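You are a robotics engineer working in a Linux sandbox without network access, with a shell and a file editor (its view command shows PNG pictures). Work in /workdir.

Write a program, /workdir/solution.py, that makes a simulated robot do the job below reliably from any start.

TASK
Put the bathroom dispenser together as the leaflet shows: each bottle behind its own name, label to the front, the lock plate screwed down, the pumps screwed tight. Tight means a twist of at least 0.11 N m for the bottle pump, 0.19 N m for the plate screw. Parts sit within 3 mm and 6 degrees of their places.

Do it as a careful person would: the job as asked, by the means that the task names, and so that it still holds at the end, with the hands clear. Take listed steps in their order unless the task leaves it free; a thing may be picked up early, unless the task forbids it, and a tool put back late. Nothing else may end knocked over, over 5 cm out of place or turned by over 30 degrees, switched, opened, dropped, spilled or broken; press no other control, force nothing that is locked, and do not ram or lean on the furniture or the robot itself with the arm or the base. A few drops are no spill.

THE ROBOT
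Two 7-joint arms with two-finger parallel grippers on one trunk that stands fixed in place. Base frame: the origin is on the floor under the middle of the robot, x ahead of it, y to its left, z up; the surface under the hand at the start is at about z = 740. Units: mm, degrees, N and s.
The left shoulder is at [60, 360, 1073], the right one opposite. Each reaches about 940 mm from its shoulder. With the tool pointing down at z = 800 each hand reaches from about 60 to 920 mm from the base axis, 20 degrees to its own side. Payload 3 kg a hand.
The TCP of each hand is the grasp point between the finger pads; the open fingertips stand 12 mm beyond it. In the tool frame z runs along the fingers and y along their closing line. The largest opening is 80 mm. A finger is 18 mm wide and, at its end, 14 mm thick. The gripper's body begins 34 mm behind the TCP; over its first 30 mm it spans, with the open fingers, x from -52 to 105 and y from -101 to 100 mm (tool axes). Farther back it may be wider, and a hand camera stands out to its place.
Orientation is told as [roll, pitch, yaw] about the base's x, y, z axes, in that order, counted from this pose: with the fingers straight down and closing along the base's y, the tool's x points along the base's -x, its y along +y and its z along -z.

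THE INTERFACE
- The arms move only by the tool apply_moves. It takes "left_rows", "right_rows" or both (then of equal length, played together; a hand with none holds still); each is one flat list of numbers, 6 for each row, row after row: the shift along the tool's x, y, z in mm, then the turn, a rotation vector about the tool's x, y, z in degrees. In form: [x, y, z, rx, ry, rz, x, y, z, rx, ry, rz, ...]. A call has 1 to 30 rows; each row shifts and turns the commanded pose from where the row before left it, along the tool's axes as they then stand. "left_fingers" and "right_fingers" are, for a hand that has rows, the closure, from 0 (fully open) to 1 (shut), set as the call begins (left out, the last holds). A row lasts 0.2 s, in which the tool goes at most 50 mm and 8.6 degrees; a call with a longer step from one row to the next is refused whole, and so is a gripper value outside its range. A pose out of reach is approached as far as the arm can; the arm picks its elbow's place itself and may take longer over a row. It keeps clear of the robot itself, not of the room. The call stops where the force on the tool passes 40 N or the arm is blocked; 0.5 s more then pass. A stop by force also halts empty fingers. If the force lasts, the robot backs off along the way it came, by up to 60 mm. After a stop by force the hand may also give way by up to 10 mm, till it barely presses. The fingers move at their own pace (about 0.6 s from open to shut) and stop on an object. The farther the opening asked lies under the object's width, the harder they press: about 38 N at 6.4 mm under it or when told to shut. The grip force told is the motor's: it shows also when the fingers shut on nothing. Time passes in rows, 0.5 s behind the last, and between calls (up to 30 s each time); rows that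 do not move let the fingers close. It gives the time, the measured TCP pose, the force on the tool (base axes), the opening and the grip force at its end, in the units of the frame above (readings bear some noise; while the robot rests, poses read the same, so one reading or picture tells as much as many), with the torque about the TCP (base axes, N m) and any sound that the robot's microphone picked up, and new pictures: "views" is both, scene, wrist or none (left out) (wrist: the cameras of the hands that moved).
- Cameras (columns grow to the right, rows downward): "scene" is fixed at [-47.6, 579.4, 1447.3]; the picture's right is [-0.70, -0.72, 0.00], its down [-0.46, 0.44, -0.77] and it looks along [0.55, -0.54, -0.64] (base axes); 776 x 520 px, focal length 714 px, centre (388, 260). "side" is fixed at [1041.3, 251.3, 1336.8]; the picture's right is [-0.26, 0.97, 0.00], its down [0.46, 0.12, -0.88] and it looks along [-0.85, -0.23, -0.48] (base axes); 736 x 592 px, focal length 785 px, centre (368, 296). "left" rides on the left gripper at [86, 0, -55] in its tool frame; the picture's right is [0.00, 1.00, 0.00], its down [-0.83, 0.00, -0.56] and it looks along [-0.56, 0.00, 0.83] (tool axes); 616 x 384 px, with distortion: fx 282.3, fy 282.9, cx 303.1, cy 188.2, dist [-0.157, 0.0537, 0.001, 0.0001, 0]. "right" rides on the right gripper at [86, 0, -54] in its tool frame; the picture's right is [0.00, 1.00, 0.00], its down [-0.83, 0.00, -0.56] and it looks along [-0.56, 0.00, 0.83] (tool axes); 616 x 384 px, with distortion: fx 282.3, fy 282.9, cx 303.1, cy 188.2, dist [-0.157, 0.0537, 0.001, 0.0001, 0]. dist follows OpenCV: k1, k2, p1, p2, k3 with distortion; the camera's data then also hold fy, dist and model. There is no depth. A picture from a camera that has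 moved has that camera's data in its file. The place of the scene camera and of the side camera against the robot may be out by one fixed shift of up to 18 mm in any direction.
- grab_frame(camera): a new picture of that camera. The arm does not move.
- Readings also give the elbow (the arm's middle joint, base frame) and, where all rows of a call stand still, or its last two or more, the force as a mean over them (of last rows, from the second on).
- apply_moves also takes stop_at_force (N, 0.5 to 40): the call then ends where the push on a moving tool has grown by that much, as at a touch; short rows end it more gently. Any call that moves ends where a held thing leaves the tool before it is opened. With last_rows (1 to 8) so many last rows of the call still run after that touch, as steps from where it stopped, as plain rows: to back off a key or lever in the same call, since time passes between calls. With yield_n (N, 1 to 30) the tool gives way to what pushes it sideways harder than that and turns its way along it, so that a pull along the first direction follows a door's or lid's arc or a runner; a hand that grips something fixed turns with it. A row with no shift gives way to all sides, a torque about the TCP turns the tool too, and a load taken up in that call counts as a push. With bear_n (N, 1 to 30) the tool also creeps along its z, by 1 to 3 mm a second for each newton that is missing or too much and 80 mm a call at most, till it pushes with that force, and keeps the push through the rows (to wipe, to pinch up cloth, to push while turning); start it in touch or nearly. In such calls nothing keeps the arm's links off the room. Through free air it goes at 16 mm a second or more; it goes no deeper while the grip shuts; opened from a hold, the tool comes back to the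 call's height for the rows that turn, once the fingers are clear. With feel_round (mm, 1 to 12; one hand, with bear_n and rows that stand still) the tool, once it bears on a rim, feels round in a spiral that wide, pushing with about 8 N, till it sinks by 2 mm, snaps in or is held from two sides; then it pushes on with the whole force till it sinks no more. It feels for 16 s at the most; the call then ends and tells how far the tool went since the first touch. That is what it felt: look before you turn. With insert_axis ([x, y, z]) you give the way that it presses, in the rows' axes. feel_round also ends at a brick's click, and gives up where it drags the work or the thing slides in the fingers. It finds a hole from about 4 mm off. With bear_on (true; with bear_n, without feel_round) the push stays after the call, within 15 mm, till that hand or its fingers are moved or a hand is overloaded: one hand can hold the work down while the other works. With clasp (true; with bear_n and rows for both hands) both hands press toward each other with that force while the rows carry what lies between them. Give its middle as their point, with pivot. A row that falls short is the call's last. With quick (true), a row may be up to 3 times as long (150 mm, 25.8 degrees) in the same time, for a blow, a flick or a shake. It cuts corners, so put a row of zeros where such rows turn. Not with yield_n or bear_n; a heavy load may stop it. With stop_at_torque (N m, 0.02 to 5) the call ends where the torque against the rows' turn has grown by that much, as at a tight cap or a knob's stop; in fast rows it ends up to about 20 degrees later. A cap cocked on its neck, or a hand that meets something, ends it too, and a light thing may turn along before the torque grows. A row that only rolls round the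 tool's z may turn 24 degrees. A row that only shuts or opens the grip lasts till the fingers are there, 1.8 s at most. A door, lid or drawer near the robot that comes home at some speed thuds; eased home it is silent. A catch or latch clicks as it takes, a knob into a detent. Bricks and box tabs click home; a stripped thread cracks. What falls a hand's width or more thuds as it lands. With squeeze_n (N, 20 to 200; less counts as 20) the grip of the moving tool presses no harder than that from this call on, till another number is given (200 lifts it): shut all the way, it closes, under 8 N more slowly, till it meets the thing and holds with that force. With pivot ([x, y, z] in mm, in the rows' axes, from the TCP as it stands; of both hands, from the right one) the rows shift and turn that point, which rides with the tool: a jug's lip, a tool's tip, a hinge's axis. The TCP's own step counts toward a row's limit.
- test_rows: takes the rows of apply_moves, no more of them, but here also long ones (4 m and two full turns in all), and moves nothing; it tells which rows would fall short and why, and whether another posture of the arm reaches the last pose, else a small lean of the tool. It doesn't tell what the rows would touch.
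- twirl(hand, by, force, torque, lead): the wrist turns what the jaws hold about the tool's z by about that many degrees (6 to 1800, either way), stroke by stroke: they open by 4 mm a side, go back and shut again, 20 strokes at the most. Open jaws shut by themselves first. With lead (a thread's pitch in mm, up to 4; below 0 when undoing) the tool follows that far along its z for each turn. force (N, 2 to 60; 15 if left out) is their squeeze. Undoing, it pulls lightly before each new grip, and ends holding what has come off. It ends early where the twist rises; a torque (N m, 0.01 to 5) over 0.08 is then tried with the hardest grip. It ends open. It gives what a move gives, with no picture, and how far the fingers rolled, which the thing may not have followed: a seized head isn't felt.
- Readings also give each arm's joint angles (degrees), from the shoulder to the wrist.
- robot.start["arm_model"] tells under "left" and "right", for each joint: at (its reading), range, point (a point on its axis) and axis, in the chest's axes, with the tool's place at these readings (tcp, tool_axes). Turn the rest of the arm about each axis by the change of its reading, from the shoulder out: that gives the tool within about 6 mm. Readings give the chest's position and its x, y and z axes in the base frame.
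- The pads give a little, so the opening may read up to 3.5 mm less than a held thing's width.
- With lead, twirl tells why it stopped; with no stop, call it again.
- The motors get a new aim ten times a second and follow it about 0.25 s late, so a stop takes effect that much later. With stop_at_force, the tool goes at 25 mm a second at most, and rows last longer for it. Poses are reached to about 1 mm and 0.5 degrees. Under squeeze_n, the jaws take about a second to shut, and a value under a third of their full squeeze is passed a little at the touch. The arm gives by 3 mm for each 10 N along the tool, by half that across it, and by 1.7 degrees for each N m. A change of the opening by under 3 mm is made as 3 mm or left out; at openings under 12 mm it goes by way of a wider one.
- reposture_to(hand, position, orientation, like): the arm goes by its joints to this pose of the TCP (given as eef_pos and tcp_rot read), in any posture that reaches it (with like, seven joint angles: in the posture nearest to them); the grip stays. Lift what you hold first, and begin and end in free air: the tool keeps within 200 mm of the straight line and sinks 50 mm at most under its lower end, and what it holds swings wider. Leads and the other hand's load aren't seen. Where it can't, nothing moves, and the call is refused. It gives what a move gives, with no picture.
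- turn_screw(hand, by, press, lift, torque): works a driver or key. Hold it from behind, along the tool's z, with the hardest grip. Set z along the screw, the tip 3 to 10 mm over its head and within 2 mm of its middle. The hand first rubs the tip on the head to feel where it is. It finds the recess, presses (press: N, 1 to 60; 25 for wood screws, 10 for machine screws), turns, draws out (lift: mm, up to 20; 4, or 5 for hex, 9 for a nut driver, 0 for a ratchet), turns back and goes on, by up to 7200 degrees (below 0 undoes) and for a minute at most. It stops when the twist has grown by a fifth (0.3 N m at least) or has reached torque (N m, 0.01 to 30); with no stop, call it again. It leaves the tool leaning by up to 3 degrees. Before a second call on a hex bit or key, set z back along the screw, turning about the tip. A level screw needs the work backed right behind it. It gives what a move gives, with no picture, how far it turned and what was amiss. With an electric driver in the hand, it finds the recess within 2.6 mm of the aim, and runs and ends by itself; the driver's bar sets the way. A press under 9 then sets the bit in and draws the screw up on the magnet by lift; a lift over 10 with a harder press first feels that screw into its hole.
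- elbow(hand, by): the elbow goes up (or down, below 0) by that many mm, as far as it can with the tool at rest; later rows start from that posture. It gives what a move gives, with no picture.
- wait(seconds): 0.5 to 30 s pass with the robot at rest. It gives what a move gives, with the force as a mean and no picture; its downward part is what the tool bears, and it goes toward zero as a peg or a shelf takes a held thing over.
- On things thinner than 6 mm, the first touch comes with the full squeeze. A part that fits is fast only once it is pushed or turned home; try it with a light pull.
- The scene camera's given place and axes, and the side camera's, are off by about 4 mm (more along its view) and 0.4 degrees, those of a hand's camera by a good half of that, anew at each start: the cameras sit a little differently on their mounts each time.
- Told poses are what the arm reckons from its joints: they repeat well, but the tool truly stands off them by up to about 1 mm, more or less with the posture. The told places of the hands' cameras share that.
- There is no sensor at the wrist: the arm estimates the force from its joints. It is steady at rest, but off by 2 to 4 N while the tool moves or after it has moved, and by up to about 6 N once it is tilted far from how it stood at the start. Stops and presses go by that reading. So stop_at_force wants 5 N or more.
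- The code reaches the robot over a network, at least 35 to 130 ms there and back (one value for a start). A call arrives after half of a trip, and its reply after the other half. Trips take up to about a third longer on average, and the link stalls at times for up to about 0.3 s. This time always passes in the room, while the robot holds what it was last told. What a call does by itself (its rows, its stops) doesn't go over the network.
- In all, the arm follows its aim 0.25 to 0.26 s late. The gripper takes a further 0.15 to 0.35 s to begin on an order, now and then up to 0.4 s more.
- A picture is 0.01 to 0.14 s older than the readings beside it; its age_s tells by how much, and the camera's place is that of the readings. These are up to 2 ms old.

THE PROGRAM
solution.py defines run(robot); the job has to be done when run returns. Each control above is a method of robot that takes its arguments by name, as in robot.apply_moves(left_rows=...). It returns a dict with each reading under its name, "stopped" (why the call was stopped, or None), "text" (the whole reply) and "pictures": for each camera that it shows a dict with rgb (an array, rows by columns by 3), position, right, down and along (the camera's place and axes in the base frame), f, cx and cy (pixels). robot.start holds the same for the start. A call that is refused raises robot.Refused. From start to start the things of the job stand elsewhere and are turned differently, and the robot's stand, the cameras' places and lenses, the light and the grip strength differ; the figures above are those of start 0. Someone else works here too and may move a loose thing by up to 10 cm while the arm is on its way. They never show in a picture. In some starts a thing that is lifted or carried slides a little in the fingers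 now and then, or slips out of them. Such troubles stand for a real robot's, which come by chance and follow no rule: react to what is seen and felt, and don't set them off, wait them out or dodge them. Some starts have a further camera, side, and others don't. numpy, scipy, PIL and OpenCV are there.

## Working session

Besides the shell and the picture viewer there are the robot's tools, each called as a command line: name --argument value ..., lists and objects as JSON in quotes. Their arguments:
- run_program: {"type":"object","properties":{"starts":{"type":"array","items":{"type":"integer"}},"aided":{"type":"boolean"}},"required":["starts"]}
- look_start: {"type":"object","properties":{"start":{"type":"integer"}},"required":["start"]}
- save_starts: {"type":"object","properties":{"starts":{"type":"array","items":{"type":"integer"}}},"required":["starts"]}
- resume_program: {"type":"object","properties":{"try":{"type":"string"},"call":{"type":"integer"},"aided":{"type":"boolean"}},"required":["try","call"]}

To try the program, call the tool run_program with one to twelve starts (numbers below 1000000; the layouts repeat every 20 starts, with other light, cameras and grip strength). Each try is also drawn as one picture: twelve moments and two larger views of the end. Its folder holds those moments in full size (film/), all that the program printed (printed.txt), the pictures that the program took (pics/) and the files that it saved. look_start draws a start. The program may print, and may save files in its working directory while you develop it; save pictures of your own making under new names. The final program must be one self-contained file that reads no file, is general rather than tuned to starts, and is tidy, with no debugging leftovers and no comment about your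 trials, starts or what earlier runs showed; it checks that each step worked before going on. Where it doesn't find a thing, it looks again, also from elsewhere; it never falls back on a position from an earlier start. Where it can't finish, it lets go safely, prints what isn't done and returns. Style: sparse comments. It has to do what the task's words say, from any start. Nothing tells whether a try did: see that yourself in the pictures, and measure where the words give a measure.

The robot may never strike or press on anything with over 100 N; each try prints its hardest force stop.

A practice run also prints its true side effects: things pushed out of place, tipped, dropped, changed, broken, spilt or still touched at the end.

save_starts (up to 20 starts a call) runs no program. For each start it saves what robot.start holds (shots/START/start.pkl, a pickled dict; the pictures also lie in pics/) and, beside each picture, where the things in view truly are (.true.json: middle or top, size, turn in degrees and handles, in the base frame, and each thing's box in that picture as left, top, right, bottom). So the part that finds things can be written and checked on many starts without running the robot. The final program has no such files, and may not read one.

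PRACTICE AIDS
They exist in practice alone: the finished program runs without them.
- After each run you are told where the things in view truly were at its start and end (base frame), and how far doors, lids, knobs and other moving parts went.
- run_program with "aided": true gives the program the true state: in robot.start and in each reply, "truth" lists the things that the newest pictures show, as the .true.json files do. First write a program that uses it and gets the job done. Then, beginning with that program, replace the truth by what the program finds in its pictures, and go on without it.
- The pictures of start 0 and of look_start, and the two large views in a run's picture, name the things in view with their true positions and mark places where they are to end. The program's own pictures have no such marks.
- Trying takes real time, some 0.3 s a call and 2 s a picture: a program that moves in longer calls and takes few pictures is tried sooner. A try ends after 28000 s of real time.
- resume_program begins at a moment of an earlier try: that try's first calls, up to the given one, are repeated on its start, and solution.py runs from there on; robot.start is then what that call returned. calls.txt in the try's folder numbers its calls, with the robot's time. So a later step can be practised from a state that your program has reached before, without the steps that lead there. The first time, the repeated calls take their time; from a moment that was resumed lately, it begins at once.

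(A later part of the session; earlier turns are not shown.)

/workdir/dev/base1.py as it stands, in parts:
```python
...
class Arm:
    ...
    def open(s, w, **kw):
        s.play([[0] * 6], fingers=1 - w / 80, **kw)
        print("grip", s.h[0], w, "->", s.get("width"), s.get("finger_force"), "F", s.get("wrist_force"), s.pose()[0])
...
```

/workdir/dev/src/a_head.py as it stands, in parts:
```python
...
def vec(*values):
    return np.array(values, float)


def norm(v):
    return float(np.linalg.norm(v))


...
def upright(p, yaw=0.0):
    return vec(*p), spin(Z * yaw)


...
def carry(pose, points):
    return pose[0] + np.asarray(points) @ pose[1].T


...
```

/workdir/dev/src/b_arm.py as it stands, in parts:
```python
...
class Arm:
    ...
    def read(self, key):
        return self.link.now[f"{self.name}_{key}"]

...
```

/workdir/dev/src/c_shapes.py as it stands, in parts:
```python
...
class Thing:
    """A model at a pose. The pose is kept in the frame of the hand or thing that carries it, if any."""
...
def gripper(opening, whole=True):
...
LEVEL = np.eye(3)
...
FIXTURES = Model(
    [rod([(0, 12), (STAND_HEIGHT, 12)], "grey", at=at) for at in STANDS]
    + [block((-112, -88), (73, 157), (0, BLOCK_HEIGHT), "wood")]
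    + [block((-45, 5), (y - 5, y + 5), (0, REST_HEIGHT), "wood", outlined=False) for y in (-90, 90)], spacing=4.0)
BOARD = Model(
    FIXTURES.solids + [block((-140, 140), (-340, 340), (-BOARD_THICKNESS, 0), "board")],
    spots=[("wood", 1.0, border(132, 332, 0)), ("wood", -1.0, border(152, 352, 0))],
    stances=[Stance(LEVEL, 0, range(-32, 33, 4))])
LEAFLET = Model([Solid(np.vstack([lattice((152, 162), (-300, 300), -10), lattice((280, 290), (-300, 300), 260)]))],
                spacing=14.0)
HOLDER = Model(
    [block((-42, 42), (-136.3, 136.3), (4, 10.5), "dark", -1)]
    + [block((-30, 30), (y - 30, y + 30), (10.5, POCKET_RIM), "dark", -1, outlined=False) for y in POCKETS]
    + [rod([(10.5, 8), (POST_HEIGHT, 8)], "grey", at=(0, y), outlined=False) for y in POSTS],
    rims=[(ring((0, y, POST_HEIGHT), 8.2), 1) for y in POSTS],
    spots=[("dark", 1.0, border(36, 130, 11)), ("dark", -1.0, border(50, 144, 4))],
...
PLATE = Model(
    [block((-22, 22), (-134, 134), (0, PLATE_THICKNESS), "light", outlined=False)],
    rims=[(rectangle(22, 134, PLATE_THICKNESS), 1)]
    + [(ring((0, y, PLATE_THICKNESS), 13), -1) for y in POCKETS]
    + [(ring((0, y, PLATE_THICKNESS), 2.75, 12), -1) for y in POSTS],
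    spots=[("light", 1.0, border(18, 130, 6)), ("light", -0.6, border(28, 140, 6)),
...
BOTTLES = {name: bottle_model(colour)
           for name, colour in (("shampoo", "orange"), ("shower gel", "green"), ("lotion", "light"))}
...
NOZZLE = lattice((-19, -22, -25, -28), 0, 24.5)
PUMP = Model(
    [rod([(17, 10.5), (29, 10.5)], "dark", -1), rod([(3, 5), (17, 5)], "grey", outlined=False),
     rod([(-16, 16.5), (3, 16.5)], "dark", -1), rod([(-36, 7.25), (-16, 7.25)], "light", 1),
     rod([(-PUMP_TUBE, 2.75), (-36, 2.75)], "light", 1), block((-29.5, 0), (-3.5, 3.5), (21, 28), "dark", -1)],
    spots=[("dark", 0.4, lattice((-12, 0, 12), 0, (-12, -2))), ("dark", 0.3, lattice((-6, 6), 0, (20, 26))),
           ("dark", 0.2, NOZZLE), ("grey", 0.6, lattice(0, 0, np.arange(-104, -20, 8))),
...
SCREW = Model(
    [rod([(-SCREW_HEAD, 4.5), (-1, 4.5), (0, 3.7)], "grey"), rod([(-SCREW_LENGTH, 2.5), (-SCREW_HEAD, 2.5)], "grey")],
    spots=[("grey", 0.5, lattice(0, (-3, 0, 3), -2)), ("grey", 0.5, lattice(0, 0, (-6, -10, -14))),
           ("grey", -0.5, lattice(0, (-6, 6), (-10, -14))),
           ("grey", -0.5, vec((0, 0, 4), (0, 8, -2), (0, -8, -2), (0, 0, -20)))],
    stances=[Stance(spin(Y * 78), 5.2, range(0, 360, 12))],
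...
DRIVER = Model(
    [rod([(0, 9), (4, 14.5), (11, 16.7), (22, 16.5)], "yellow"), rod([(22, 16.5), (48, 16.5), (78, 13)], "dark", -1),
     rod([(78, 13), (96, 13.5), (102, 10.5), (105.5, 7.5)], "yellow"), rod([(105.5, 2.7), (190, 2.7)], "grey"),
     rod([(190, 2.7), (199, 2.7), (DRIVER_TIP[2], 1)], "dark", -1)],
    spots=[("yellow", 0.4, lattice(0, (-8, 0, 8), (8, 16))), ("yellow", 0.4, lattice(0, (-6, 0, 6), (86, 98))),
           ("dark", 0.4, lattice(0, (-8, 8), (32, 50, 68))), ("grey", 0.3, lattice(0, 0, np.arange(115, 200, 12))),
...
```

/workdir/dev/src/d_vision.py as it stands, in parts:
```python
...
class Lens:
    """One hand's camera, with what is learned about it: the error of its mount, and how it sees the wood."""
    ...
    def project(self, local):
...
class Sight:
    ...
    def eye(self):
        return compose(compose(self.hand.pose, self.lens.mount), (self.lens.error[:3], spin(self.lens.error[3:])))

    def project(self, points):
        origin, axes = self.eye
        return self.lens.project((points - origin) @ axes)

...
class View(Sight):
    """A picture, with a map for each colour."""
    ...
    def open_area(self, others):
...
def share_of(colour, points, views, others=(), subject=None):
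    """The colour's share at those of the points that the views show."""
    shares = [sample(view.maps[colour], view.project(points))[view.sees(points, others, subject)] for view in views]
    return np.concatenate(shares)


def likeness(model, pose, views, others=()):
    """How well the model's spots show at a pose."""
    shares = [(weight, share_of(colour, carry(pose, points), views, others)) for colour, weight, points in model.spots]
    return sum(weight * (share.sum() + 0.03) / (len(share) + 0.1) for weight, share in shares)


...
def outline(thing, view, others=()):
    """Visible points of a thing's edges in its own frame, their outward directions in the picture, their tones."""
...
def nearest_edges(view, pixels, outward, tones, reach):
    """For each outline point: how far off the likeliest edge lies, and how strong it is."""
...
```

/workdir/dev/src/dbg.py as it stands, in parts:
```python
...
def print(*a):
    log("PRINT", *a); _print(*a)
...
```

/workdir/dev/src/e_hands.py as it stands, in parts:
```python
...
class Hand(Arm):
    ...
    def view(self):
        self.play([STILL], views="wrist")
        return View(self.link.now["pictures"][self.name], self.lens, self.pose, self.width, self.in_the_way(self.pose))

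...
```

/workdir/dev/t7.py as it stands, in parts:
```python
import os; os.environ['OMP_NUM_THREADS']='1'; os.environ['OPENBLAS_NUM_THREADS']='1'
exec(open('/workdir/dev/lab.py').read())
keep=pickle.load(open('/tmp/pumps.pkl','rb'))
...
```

```bash
cd /workdir; cut -c1-175 runs/019_start20/log.txt; grep -h "^ *[0-9]* =\|faces\|{'\|Trace\|Error" runs/019_start24/log.txt runs/019_start30/log.txt | cut -c1-150
```

```text
 # survey call None
   7  view 1 right [ 514.8  -79.9 1135.7] [-0.1, 21.8, -0.3] q [17  8 12 97  9 95 28]
   7 # spot board    call 4
   7   fit board      m0.61 v1 [429.1  50.4 750. ] yaw 0.4 tilt 0.0 d [-0.9  5.4  0. ] 0.4  | err   1.1   0.4   0.0 tyaw 0 tilt 0
   7   fit board      m0.38 v1 [432.  95. 750.] yaw -0.2 tilt 0.0 d [ 2. -0.  0.] 0.2  | err   4.0  45.0   0.0 tyaw 0 tilt 0
   7   fit board      m0.34 v1 [432.8 -12.8 750. ] yaw 0.1 tilt 0.0 d [-2.2  2.2  0. ] 0.1  | err   4.8 -62.8   0.0 tyaw 0 tilt 0
   7 # spot holder    call 4
   7   fit holder     m0.86 v1 [514.4  47.3 750. ] yaw 0.1 tilt 0.0 d [-0.1  3.1  0. ] 0.1  | err   1.4  -2.7   2.0 tyaw 0 tilt 0
   7 # spot lock plate    call 4
   7   fit lock plate m0.00 v1 [511.2  48.  872. ] yaw 1.0 tilt 0.0 d [-3.2  0.7  0. ] 0.9  | err 103.2  -2.0 110.5 tyaw 0 tilt 0
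   7   fit lock plate m0.96 v1 [411.  46. 762.] yaw 0.1 tilt 0.0 d [1.9 1.3 0. ] 0.1  | err   3.0  -4.0   0.5 tyaw 0 tilt 0
   7 # calibrate right call 4
  10  view 2 right [ 445.4   45.1 1147.8] [0.0, 21.9, 0.1] q [25 11 18 92 11 94 42]
  10   fit lock plate m1.00 v2 [410.3  47.4 762. ] yaw 0.0 tilt 0.0 d [-0.7  1.4  0. ] 0.1  | err   2.3  -2.6   0.5 tyaw 0 tilt 0
  12  view 3 right [414.1  47.8 935. ] [0.0, 0.5, 0.0] q [ 30  10  19 128  -4  43  52]
  18  view 4 right [445.3  43.8 934.7] [-0.1, -0.2, 170.1] q [  10   15   37  124  -12   44 -115]
  18   fit lock plate m1.00 v2,3,4 [408.3  49.8 762.2] yaw 0.1 tilt 0.0 d [-2.1  2.4  0.2] 0.1  | err   0.3  -0.2   0.7 tyaw 0 tilt 0
  18   fit board      m0.89 v2,3,4 [428.4  49.8 750.2] yaw 0.2 tilt 0.0 d [-0.8 -0.6  0. ] 0.2  | err   0.4  -0.2   0.0 tyaw 0 tilt 0
  18   fit holder     m0.87 v2,3,4 [513.3  49.  750.2] yaw 0.0 tilt 0.0 d [-1.   1.7  0. ] 0.1  | err   0.3  -1.0   2.2 tyaw 0 tilt 0
  21  view 5 right [ 461.7 -180.1  964.1] [0.0, 0.1, -179.8] q [  -3  -10   28  147    7   43 -161]
  24  view 6 right [ 428.6 -259.6  950.2] [-0.1, -13.8, 90.0] q [  -9  -19   22  158   32   41 -103]
  28  view 7 right [ 397.  -180.2  964.1] [0.0, -0.2, 0.1] q [-22 -30  53 155  32  49   4]
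  28 # spot pump   call 16
  28   fit pump       m0.60 v5,6,7 [ 357.8 -155.4  863.2] yaw 163.0 tilt 0.0 d [-1.3  0.1  0. ] 12.8  | err  13.0  -2.3   0.7 tyaw 0 tilt 0
  28   fit pump       m0.11 v5,6,7 [ 404.5 -247.2  863.2] yaw 58.5 tilt 0.0 d [ 5.1 -1.9  0. ] 16.7  | err  10.1 -62.7  59.7 tyaw 153 tilt 90
  28   fit pump       m0.17 v5,6,7 [ 490.  -176.2  863.2] yaw 68.7 tilt 0.0 d [ 0.8 -1.2  0. ] 6.5  | err -13.4 -38.3  58.7 tyaw 25 tilt 90
  28   fit pump       m0.74 v5,6,7 [ 423.5 -213.9  766.3] yaw -27.0 tilt 90.2 d [ 2.7 -2.3 -0.4] 3.2  | err  -5.4 -11.3   0.0 tyaw 153 tilt 90
  28   fit pump       m0.73 v5,6,7 [ 423.5 -213.9  766.3] yaw -27.1 tilt 90.2 d [-3.6  3.9 -0.4] 3.1  | err  -5.4 -11.3   0.0 tyaw 153 tilt 90
  28   fit pump       m0.76 v5,6,7 [ 463.2 -155.3  766.8] yaw -154.5 tilt 91.0 d [0.6 2.  0.1] 2.0  | err  -4.7  11.0  -0.3 tyaw 25 tilt 90
  28 # spot pump   call 16
  28   fit pump       m0.60 v5,6,7 [ 357.8 -155.4  863.2] yaw 163.0 tilt 0.0 d [-1.3  0.1  0. ] 12.8  | err  13.0  -2.3   0.7 tyaw 0 tilt 0
  28   fit pump       m0.11 v5,6,7 [ 404.5 -247.2  863.2] yaw 58.5 tilt 0.0 d [ 5.1 -1.9  0. ] 16.7  | err  10.1 -62.7  59.7 tyaw 153 tilt 90
  28   fit pump       m0.17 v5,6,7 [ 490.  -176.2  863.2] yaw 68.7 tilt 0.0 d [ 0.8 -1.2  0. ] 6.5  | err -13.4 -38.3  58.7 tyaw 25 tilt 90
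  28   fit pump       m0.74 v5,6,7 [ 423.5 -213.9  766.3] yaw -27.0 tilt 90.2 d [ 2.7 -2.3 -0.4] 3.2  | err  -5.4 -11.3   0.0 tyaw 153 tilt 90
  28   fit pump       m0.73 v5,6,7 [ 423.5 -213.9  766.3] yaw -27.1 tilt 90.2 d [-3.6  3.9 -0.4] 3.1  | err  -5.4 -11.3   0.0 tyaw 153 tilt 90
  28   fit pump       m0.46 v5,6,7 [ 414.7 -209.3  765.8] yaw -27.0 tilt 90.7 d [ 2.2 -1.9 -0.8] 5.4  | err -14.1  -6.3  -0.9 tyaw 153 tilt 90
  28   fit pump       m0.84 v5,6,7 [ 423.5 -213.9  766.5] yaw -27.1 tilt 90.0 d [ 0.6 -0.3 -0.2] 0.2  | err   0.0  -0.7  -0.3 tyaw 153 tilt 90
  28 # spot pump   call 16
  28   fit pump       m0.60 v5,6,7 [ 357.8 -155.4  863.2] yaw 163.0 tilt 0.0 d [-1.3  0.1  0. ] 12.8  | err  13.0  -2.3   0.7 tyaw 0 tilt 0
  28   fit pump       m0.11 v5,6,7 [ 404.5 -247.2  863.2] yaw 58.5 tilt 0.0 d [ 5.1 -1.9  0. ] 16.7  | err  10.1 -62.7  59.7 tyaw 153 tilt 90
  28   fit pump       m0.17 v5,6,7 [ 490.  -176.2  863.2] yaw 68.7 tilt 0.0 d [ 0.8 -1.2  0. ] 6.5  | err -13.4 -38.3  58.7 tyaw 25 tilt 90
  28   fit pump       m0.21 v5,6,7 [ 279.3 -152.3  766.1] yaw -98.1 tilt 87.2 d [ 4.5  2.9 -0.6] 3.9  | err -72.1  42.5 -61.4 tyaw 0 tilt 0
  28   fit pump       m0.20 v5,6,7 [288.4 -34.2 766.9] yaw -99.7 tilt 89.4 d [5.2 6.3 0.2] 3.7  | err -61.8 160.7 -59.3 tyaw 0 tilt 0
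  28   fit pump       m0.19 v5,6,7 [ 280.4 -146.8  766.7] yaw -100.4 tilt 89.1 d [ 5.7 -2.  -0. ] 7.7  | err -69.5  48.1 -59.0 tyaw 0 tilt 0
  28   fit pump       m0.15 v5,6,7 [ 279.5 -130.6  766.7] yaw 98.1 tilt 91.1 d [4.7 3.7 0. ] 4.5  | err -71.6 -15.6 -58.7 tyaw 0 tilt 0
  28   fit pump       m0.17 v5,6,7 [279.7 -77.2 766.6] yaw 98.4 tilt 90.3 d [ 0.8 -3.4 -0.1] 6.2  | err -71.2  37.9 -59.3 tyaw 0 tilt 0
  28   fit pump       m0.15 v5,6,7 [ 278.8 -147.7  766.4] yaw 97.4 tilt 86.9 d [ 2.  -5.  -0.3] 3.4  | err -73.0 -32.4 -61.4 tyaw 0 tilt 0
  28   fit pump       m0.80 v5,6,7 [ 463.1 -155.2  766.7] yaw -154.6 tilt 91.1 d [-0.1  0.1 -0.1] 0.7  | err  -4.7  11.0  -0.4 tyaw 25 tilt 90
  28   fit pump       m0.85 v5,6,7 [ 423.5 -213.9  766.4] yaw -27.1 tilt 90.0 d [-0.  0. -0.] 0.1  | err  -0.0  -0.7  -0.3 tyaw 153 tilt 90
  28   fit pump       m0.60 v5,6,7 [ 357.9 -155.4  863.2] yaw 164.4 tilt 0.0 d [ 0. -0.  0.] 1.4  | err  13.1  -2.1   0.7 tyaw 0 tilt 0
  35 # calibrate left call 17
  40  view 8 left [ 442.9   49.6 1148.2] [0.1, 22.3, 0.3] q [ 12   0  22 106  12  94  33]
  40   fit lock plate m1.00 v8 [407.4  51.9 762.2] yaw -0.0 tilt 0.0 d [-0.9  2.1  0. ] 0.1  | err  -0.6   1.9   0.7 tyaw 0 tilt 0
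  43  view 9 left [410.5  51.8 934.8] [0.1, 0.3, -0.1] q [ 15  -1  26 143   1  39  40]
  48  view 10 left [443.6  53.8 934.7] [-0.3, -0.1, -170.0] q [  13    3   25  138   -2   40 -130]
  48   fit lock plate m1.00 v8,9,10 [408.3  50.1 762.1] yaw 0.2 tilt 0.0 d [ 0.9 -1.8 -0.1] 0.2  | err   0.3   0.1   0.6 tyaw 0 tilt 0
  48   fit board      m0.89 v8,9,10 [428.4  50.6 750.1] yaw 0.2 tilt 0.0 d [0.  0.9 0. ] 0.0  | err   0.4   0.6   0.0 tyaw 0 tilt 0
  48   fit holder     m0.86 v8,9,10 [513.4  50.7 750.1] yaw 0.2 tilt 0.0 d [0.1 1.7 0. ] 0.1  | err   0.4   0.7   2.1 tyaw 0 tilt 0
  50  view 11 left [461.8  99.7 963.8] [-0.1, 0.0, -179.8] q [  10   -3   22  139    2   44 -148]
  54  view 12 left [428.6 180.9 950.3] [0.1, -14.1, -90.0] q [  6 -15  18 155  30  37 -90]
  58  view 13 left [394.6 100.7 964.3] [0.1, 0.0, -0.1] q [-11 -18  50 149  19  45  23]
  58 # spot screwdriver   call 29
  58   fit screwdrive m0.76 v11,12,13 [328.4  92.2 768. ] yaw -90.1 tilt 93.4 d [-0.4 -0.4  1.1] 1.7  | err   0.2   0.4  -3.1 tyaw 0 tilt 0
  58 # spot screw   call 29
  58   fit screw      m0.88 v11,12,13 [328.  134.4 770.1] yaw 0.2 tilt 0.0 d [-0.1 -0.9  0. ] 0.0  | err  -0.0  -0.6   0.1 tyaw 0 tilt 0
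  58 # spot screw   call 29
  58   fit screw      m0.99 v11,12,13 [327.7 194.7 770.1] yaw 1.2 tilt 0.0 d [-0.2 -0.5  0. ] 1.0  | err  -0.3  -0.3   0.1 tyaw 0 tilt 0
  58   fit screwdrive m0.77 v11,12,13 [328.3  92.2 768.2] yaw -90.1 tilt 93.5 d [-0.1 -0.   0.2] 6.3  | err   0.1   0.4  -3.1 tyaw 0 tilt 0
  58   fit screw      m0.92 v11,12,13 [327.9 134.4 770.1] yaw -0.4 tilt 0.0 d [-0.1  0.1  0. ] 0.6  | err  -0.1  -0.6   0.1 tyaw 0 tilt 0
  58   fit screw      m1.00 v11,12,13 [327.7 194.8 770.1] yaw 2.4 tilt 0.0 d [0. 0. 0.] 1.1  | err  -0.3  -0.2   0.1 tyaw 0 tilt 0
  62  view 14 left [457.6 291.7 964.8] [-0.1, 17.9, -0.1] q [-23  -7  32 140   7  64   4]
  68  view 15 left [508.  290.4 950.7] [-0.1, -13.9, -179.8] q [ -16    1   24  134    2   58 -173]
  71  view 16 left [468.1 360.6 950.4] [-0.1, -13.9, -119.7] q [ -27  -10   23  147   20   52 -138]
  71 # spot shampoo bottle   call 35
  71   fit shampoo bo m0.85 v14,15,16 [352.8 349.9 750.1] yaw 0.1 tilt 0.0 d [-2.8  3.7  0. ] 0.1  | err  -0.2  -0.1   0.1 tyaw 0 tilt 0
  71 # spot shower gel bottle   call 35
  71   fit shower gel m0.80 v14,15,16 [498.2 340.4 750.1] yaw -0.0 tilt 0.0 d [-1.3  0.3  0. ] 0.0  | err   0.2   0.4   0.1 tyaw 0 tilt 0
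  71 # spot lotion bottle   call 35
  71   fit lotion bot m0.95 v14,15,16 [431.3 247.7 750.1] yaw 25.0 tilt 0.0 d [2.2 2.1 0. ] 5.0  | err   0.3  -0.3   0.1 tyaw -155 tilt 0
  71   fit shampoo bo m0.88 v14,15,16 [352.8 349.9 750.1] yaw 0.1 tilt 0.0 d [ 0. -0.  0.] 0.0  | err  -0.2  -0.1   0.1 tyaw 0 tilt 0
  71   faces shampoo bottle yaw 0 {180: 0.02} | err  -0.2  -0.1   0.1 tyaw 0 tilt 0
  71   fit shower gel m0.80 v14,15,16 [498.2 340.4 750.1] yaw -0.0 tilt 0.0 d [ 0. -0.  0.] 0.0  | err   0.2   0.4   0.1 tyaw 0 tilt 0
  71   faces shower gel bottle yaw -0 {0: 0.18, 180: 0.01, 270: 0.02} | err   0.2   0.4   0.1 tyaw 0 tilt 0
  71   fit lotion bot m0.95 v14,15,16 [431.3 247.7 750.1] yaw 25.0 tilt 0.0 d [-0. -0.  0.] 0.0  | err   0.3  -0.3   0.1 tyaw -155 tilt 0
  71   faces lotion bottle yaw 25 {180: 0.26, 270: 0.03} | err   0.3  -0.3   0.1 tyaw -155 tilt 0
  71 # read_tags call 35
  75  view 17 left [430.9  81.6 932.2] [0.2, -13.9, -30.0] q [-32 -14  74 152  29  21 -13]
  75 {'shampoo bottle': 70.0, 'shower gel bottle': 0.0, 'lotion bottle': -70.0}
  75 # read_label shampoo bottle call 37
  75   faces shampoo bottle yaw 0 {} | err  -0.2  -0.1   0.1 tyaw 0 tilt 0
  78  view 18 left [368.  348.6 934. ] [-0.3, 18.1, -0.1] q [-42 -25  46 158  20  61 -15]
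  78   faces shampoo bottle yaw 0 {} | err  -0.2  -0.1   0.1 tyaw 0 tilt 0
  81  view 19 left [ 354.5  287.5 1021.7] [-0.1, -0.1, 89.8] q [-38 -64  50 161  44  76  66]
  81   faces shampoo bottle yaw 0 {90: 0.02} | err  -0.2  -0.1   0.1 tyaw 0 tilt 0
  90  view 20 left [407.6 351.  937. ] [0.1, -14.2, 179.8] q [  -6  -14    8  154    3   54 -181]
  90   faces shampoo bottle yaw 0 {90: 0.02, 180: 0.02} | err  -0.2  -0.1   0.1 tyaw 0 tilt 0
  92  view 21 left [ 394.5  449.8 1007.2] [0.1, -13.9, -119.8] q [ -21  -25    2  152   11   63 -145]
  92   faces shampoo bottle yaw 0 {90: 0.02, 180: 0.02, 270: 0.01} | err  -0.2  -0.1   0.1 tyaw 0 tilt 0
  92 # read_label shower gel bottle call 46
  92 # read_label lotion bottle call 46
  92 = stands True 0.00 [0. 0. 0.] yaw 0.2 tilt 0
  92 = leaflet True 0.00 [0. 0. 0.] yaw 0.2 tilt 0
  92 = holder True 0.86 [85.   0.1  0. ] yaw 0.2 tilt 0
  92 = lock plate True 1.00 [-20.1  -0.5  12. ] yaw 0.2 tilt 0
  92 = screwdriver True 0.77 [-100.1   41.6   18.1] yaw 155.8 tilt 94
  92 = shampoo bottle True 0.88 [-75.6 299.2   0. ] yaw 0.1 tilt 0
  92 = shower gel bottle True 0.80 [ 69.8 289.8   0. ] yaw -0.0 tilt 0
  92 = lotion bottle True 0.95 [  2.9 197.1   0. ] yaw -155.0 tilt 0
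  92 = screw True 0.92 [-100.6   83.8   20. ] yaw -0.4 tilt 0
  92 = screw True 1.00 [-100.7  144.1   20. ] yaw 2.4 tilt 0
  92 = pump True 0.80 [  34.7 -205.8   16.5] yaw -65.1 tilt 91
  92 = pump True 0.85 [  -4.9 -264.5   16.2] yaw -117.1 tilt 90
  92 = pump True 0.60 [ -70.5 -205.2  113. ] yaw 164.4 tilt 0
  79   faces shampoo bottle yaw 0 {180: 0.04} | err  -0.2  -0.4  -0.2 tyaw 0 tilt 0
  79   faces shower gel bottle yaw 68 {0: 0.02, 90: 0.02} | err   0.0   0.1  -0.2 tyaw -22 tilt 0
  79   faces lotion bottle yaw 73 {90: 0.01, 180: 0.25} | err  -0.0  -0.3  -0.2 tyaw -107 tilt 0
  84 {'shampoo bottle': 70.0, 'shower gel bottle': 0.0, 'lotion bottle': -70.0}
  84   faces shampoo bottle yaw 0 {} | err  -0.2  -0.4  -0.2 tyaw 0 tilt 0
  87   faces shampoo bottle yaw 0 {} | err  -0.2  -0.4  -0.2 tyaw 0 tilt 0
  94   faces shampoo bottle yaw 0 {180: 0.03} | err  -0.2  -0.4  -0.2 tyaw 0 tilt 0
  98   faces shampoo bottle yaw 0 {180: 0.03, 270: 0.02} | err  -0.2  -0.4  -0.2 tyaw 0 tilt 0
  98   faces shower gel bottle yaw 68 {} | err   0.0   0.1  -0.2 tyaw -22 tilt 0
 103   faces shower gel bottle yaw 68 {0: 0.03} | err   0.0   0.1  -0.2 tyaw -22 tilt 0
 111   faces shower gel bottle yaw 68 {0: 0.03, 90: 0.02} | err   0.0   0.1  -0.2 tyaw -22 tilt 0
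 114   faces shower gel bottle yaw 68 {0: 0.03, 90: 0.02, 180: 0.01} | err   0.0   0.1  -0.2 tyaw -22 tilt 0
 117   faces shower gel bottle yaw 68 {0: 0.03, 90: 0.02, 180: 0.01, 270: 0.29} | err   0.0   0.1  -0.2 tyaw -22 tilt 0
 117 = stands True 0.00 [0. 0. 0.] yaw 0.1 tilt 0
 117 = leaflet True 0.00 [0. 0. 0.] yaw 0.1 tilt 0
 117 = holder True 0.93 [84.6  0.1  0. ] yaw 0.0 tilt 0
 117 = lock plate True 1.00 [-20.4   0.3  12. ] yaw 0.1 tilt 0
 117 = screwdriver True 0.70 [-99.9  43.3  18.5] yaw 97.1 tilt 94
 117 = shampoo bottle True 0.90 [-75.7 300.5   0. ] yaw 0.0 tilt 0
 117 = shower gel bottle True 0.76 [ 76.6 308.9   0. ] yaw -22.1 tilt 0
 117 = lotion bottle True 0.92 [-22.4 224.5   0. ] yaw -106.7 tilt 0
 117 = screw True 0.87 [-100.3   85.2   20. ] yaw -0.7 tilt 0
 117 = screw True 0.63 [ 0.9 89.2  4.9] yaw -86.8 tilt 78
 117 = pump True 0.81 [ -72.7 -266.5   15.7] yaw -79.7 tilt 91
 117 = pump True 0.57 [  59.1 -224.5  113. ] yaw 97.4 tilt 0
 117 = pump True 0.48 [ -71.2 -204.3  113. ] yaw 14.8 tilt 0
  79   faces shampoo bottle yaw 17 {90: 0.01, 180: 0.03} | err   0.1  -0.3   0.3 tyaw -73 tilt 0
  79   faces shower gel bottle yaw 0 {0: 0.15, 180: 0.01, 270: 0.01} | err   0.4   0.0   0.3 tyaw 0 tilt 0
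  79   faces lotion bottle yaw 63 {90: 0.01, 180: 0.01} | err   0.4  -0.4   0.3 tyaw 64 tilt 0
  87 {'shampoo bottle': 70.0, 'shower gel bottle': 0.0, 'lotion bottle': -70.0}
  87   faces shampoo bottle yaw 17 {} | err   0.1  -0.3   0.3 tyaw -73 tilt 0
  93   faces shampoo bottle yaw 17 {} | err   0.1  -0.3   0.3 tyaw -73 tilt 0
 100   faces shampoo bottle yaw 17 {90: 0.02, 180: 0.01} | err   0.1  -0.3   0.3 tyaw -73 tilt 0
 104   faces shampoo bottle yaw 17 {90: 0.02, 180: 0.01, 270: 0.23} | err   0.1  -0.3   0.3 tyaw -73 tilt 0
 104   faces lotion bottle yaw 63 {} | err   0.4  -0.4   0.3 tyaw 64 tilt 0
 109   faces lotion bottle yaw 63 {0: 0.21} | err   0.4  -0.4   0.3 tyaw 64 tilt 0
 109 = stands True 0.00 [0. 0. 0.] yaw 0.2 tilt 0
 109 = leaflet True 0.00 [0. 0. 0.] yaw 0.2 tilt 0
 109 = holder True 0.90 [84.8 -0.4  0. ] yaw 0.1 tilt 0
 109 = lock plate True 1.00 [-20.2  -0.6  12. ] yaw 0.2 tilt 0
 109 = screwdriver True 0.80 [-99.6  42.3  18.6] yaw 142.5 tilt 94
 109 = shampoo bottle True 0.83 [-62.3 315.7   0. ] yaw -73.3 tilt 0
 109 = shower gel bottle True 0.79 [ 70. 290.   0.] yaw 0.0 tilt 0
 109 = lotion bottle True 0.91 [-28.  207.6   0. ] yaw 63.5 tilt 0
 109 = screw True 0.72 [-82.9 185.9   5.3] yaw 1.3 tilt 78
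 109 = screw True 0.64 [-67.7  98.9   5. ] yaw 0.1 tilt 77
 109 = pump True 0.87 [ -71.3 -256.7   15.9] yaw 86.0 tilt 90
 109 = pump True 0.65 [ -70.2 -206.1  113. ] yaw 13.8 tilt 0
 109 = pump True 0.58 [  59.9 -225.9  113. ] yaw -52.9 tilt 0
```

```bash
cd /workdir; cat > dev/lab.py <<'EOF'
# offline bench: loads the sources and the views and fits that a dev run saved
import os; os.environ['OMP_NUM_THREADS']='1'; os.environ['OPENBLAS_NUM_THREADS']='1'
import glob, pickle, sys, time
import numpy as np
np.set_printoptions(suppress=True, precision=2, linewidth=220)
SRC = sorted(glob.glob('/workdir/dev/src/[a-z]_*.py'))
exec(compile(''.join(open(f).read() for f in SRC), 'src', 'exec'), globals())
def model_of(name):
    if name.endswith(' bottle'): return BOTTLES[name[:-7]]
    return {'board': BOARD, 'stands': FIXTURES, 'leaflet': LEAFLET, 'holder': HOLDER, 'lock plate': PLATE, 'screwdriver': DRIVER, 'screw': SCREW, 'pump': PUMP}[name]
def rundir(r): return sorted(glob.glob(f'/workdir/runs/{r}*'))[-1] if '_' in str(r) else sorted(glob.glob(f'/workdir/runs/*_start{r}'))[-1]
def fits(run):
    out = []
    with open(rundir(run) + '/fits.pkl', 'rb') as f:
        while True:
            try: out.append(pickle.load(f))
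            except EOFError: return out
def load(run, n, error=None, subject=None):
    d = pickle.load(open(f'{rundir(run)}/v{n:03d}.pkl', 'rb')); pic = dict(d['pic'], rgb=cv2.imread(f'{rundir(run)}/v{n:03d}.png')[:, :, ::-1].copy())
    lens = Lens(pic, d['tool']); lens.mount, lens.wood, lens.error = d['mount'], d['wood'], d['error'] if error is None else error
    moving = {Thing(gripper(round(d['other'][1])), d['other'][0]): d['other'][0]}
    for name, pose in d['loads']: moving[subject if subject is not None and subject.name == name else Thing(model_of(name), pose, name)] = pose
    v = View(pic, lens, d['tool'], d['width'], moving); v.raw, v.n, v.truth = pic['rgb'], n, d['truth']
    return v
def replay(run, f, when='after'):
    t = Thing(model_of(f['name']), f[when], f['name'])
    return t, [load(run, n, f['error'], t if f['held'] else None) for n in f['views']], [Thing(model_of(n), p, n) for n, p in f['others']]
def grid(ims, cols, out, sc=1):
    H = max(i.shape[0] for i in ims); W = max(i.shape[1] for i in ims); rows = (len(ims) + cols - 1) // cols
    M = np.zeros((rows * (H + 2), cols * (W + 2), 3), np.uint8)
    for k, i in enumerate(ims):
        if i.ndim == 2: i = np.dstack([i] * 3)
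        M[k // cols * (H + 2):k // cols * (H + 2) + i.shape[0], k % cols * (W + 2):k % cols * (W + 2) + i.shape[1]] = i
    if sc != 1: M = cv2.resize(M, None, fx=sc, fy=sc, interpolation=cv2.INTER_AREA if sc < 1 else cv2.INTER_CUBIC)
    cv2.imwrite('/workdir/viz/' + out, M[:, :, ::-1])
def draw(view, things, sc=2, crop=None, others=(), size=None, text='', gain=1):
    im = cv2.resize(np.uint8(np.clip(view.raw * float(gain), 0, 255)), None, fx=sc, fy=sc, interpolation=cv2.INTER_CUBIC)
    for t in things:
        P, n, tone = outline(t, view, [o for o in (*things, *others) if o is not t])
        for u, k in zip(view.project(carry(t.pose, P)), tone):
            cv2.circle(im, tuple(np.int32(((u + .5) * sc - .5) * 16)), 14, {0: (255, 0, 255), 1: (255, 0, 0), -1: (0, 255, 255)}[int(k)], -1, cv2.LINE_AA, 4)
    if crop is not None:
        u = np.int32(view.project(vec(*crop)) * sc); w, h = size or (300, 300)
        im = np.pad(im, ((2000, 2000), (2000, 2000), (0, 0)))[2000 + u[1] - h // 2:2000 + u[1] + h // 2, 2000 + u[0] - w // 2:2000 + u[0] + w // 2]
    im = np.ascontiguousarray(im[::-1, ::-1])
    if text: cv2.putText(im, text, (3, 14), cv2.FONT_HERSHEY_SIMPLEX, 0.45, (255, 255, 255), 1, cv2.LINE_AA)
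    return im
def classes(view):
    col = dict(wood=(150, 100, 40), table=(150, 220, 200), green=(0, 200, 0), orange=(255, 100, 0), yellow=(255, 255, 0), dark=(0, 0, 200), light=(255, 255, 255))
    return np.uint8(np.clip(sum(view.maps[k][..., None] * vec(*c) for k, c in col.items()), 0, 255) * (0.5 + 0.5 * view.open_area([])[..., None]))[::-1, ::-1]
def resid(thing, view, others=(), reach=2):
    p, o, t = outline(thing, view, others); px = view.project(carry(thing.pose, p)); off, s = nearest_edges(view, px, o, t, reach)
    return p, off * np.linalg.norm(carry(thing.pose, p) - view.eye[0], axis=1) / 282, s
EOF
cat > /tmp/a.py <<'EOF'
exec(open('/workdir/dev/lab.py').read())
ims=[]
for run in (20,24,30):
    F=[f for f in fits(run) if f['name']=='pump' and f['match']>0.45 and f['after'][0][2]>800]
    t,vs,o=replay(run,F[-1]); t.pose=(t.p,LEVEL)
    ims+=[draw(v,[t],sc=3,crop=t.p,others=o,size=(330,330),text=str(v.n)) for v in vs]
    print([round(likeness(PUMP,upright(t.p,a),vs,o),2) for a in range(0,360,30)])
    print([round(share_of('dark',carry(upright(t.p,a),NOZZLE),vs,o).mean(),2) for a in range(0,360,30)])
grid(ims,3,'m1.png')
EOF
python3 /tmp/a.py
```

```text
[np.float32(0.64), np.float32(0.47), np.float32(0.54), np.float32(0.53), np.float32(0.5), np.float32(0.62), np.float32(0.6), np.float32(0.41), np.float32(0.53), np.float32(0.55), np.float32(0.48), np.float32(0.55)]
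[np.float32(0.75), np.float32(0.62), np.float32(0.38), np.float32(0.44), np.float32(0.49), np.float32(0.72), np.float32(0.54), np.float32(0.33), np.float32(0.33), np.float32(0.53), np.float32(0.39), np.float32(0.38)]
[np.float32(0.62), np.float32(0.61), np.float32(0.54), np.float32(0.52), np.float32(0.49), np.float32(0.47), np.float32(0.59), np.float32(0.53), np.float32(0.51), np.float32(0.52), np.float32(0.48), np.float32(0.47)]
[np.float32(0.86), np.float32(0.92), np.float32(0.74), np.float32(0.52), np.float32(0.84), np.float32(0.94), np.float32(0.71), np.float32(0.55), np.float32(0.57), np.float32(0.5), np.float32(0.76), np.float32(0.93)]
[np.float32(0.64), np.float32(0.47), np.float32(0.59), np.float32(0.66), np.float32(0.6), np.float32(0.56), np.float32(0.55), np.float32(0.4), np.float32(0.54), np.float32(0.63), np.float32(0.63), np.float32(0.54)]
[np.float32(0.94), np.float32(0.57), np.float32(0.3), np.float32(0.3), np.float32(0.18), np.float32(0.42), np.float32(0.53), np.float32(0.2), np.float32(0.03), np.float32(0.1), np.float32(0.33), np.float32(0.35)]
```

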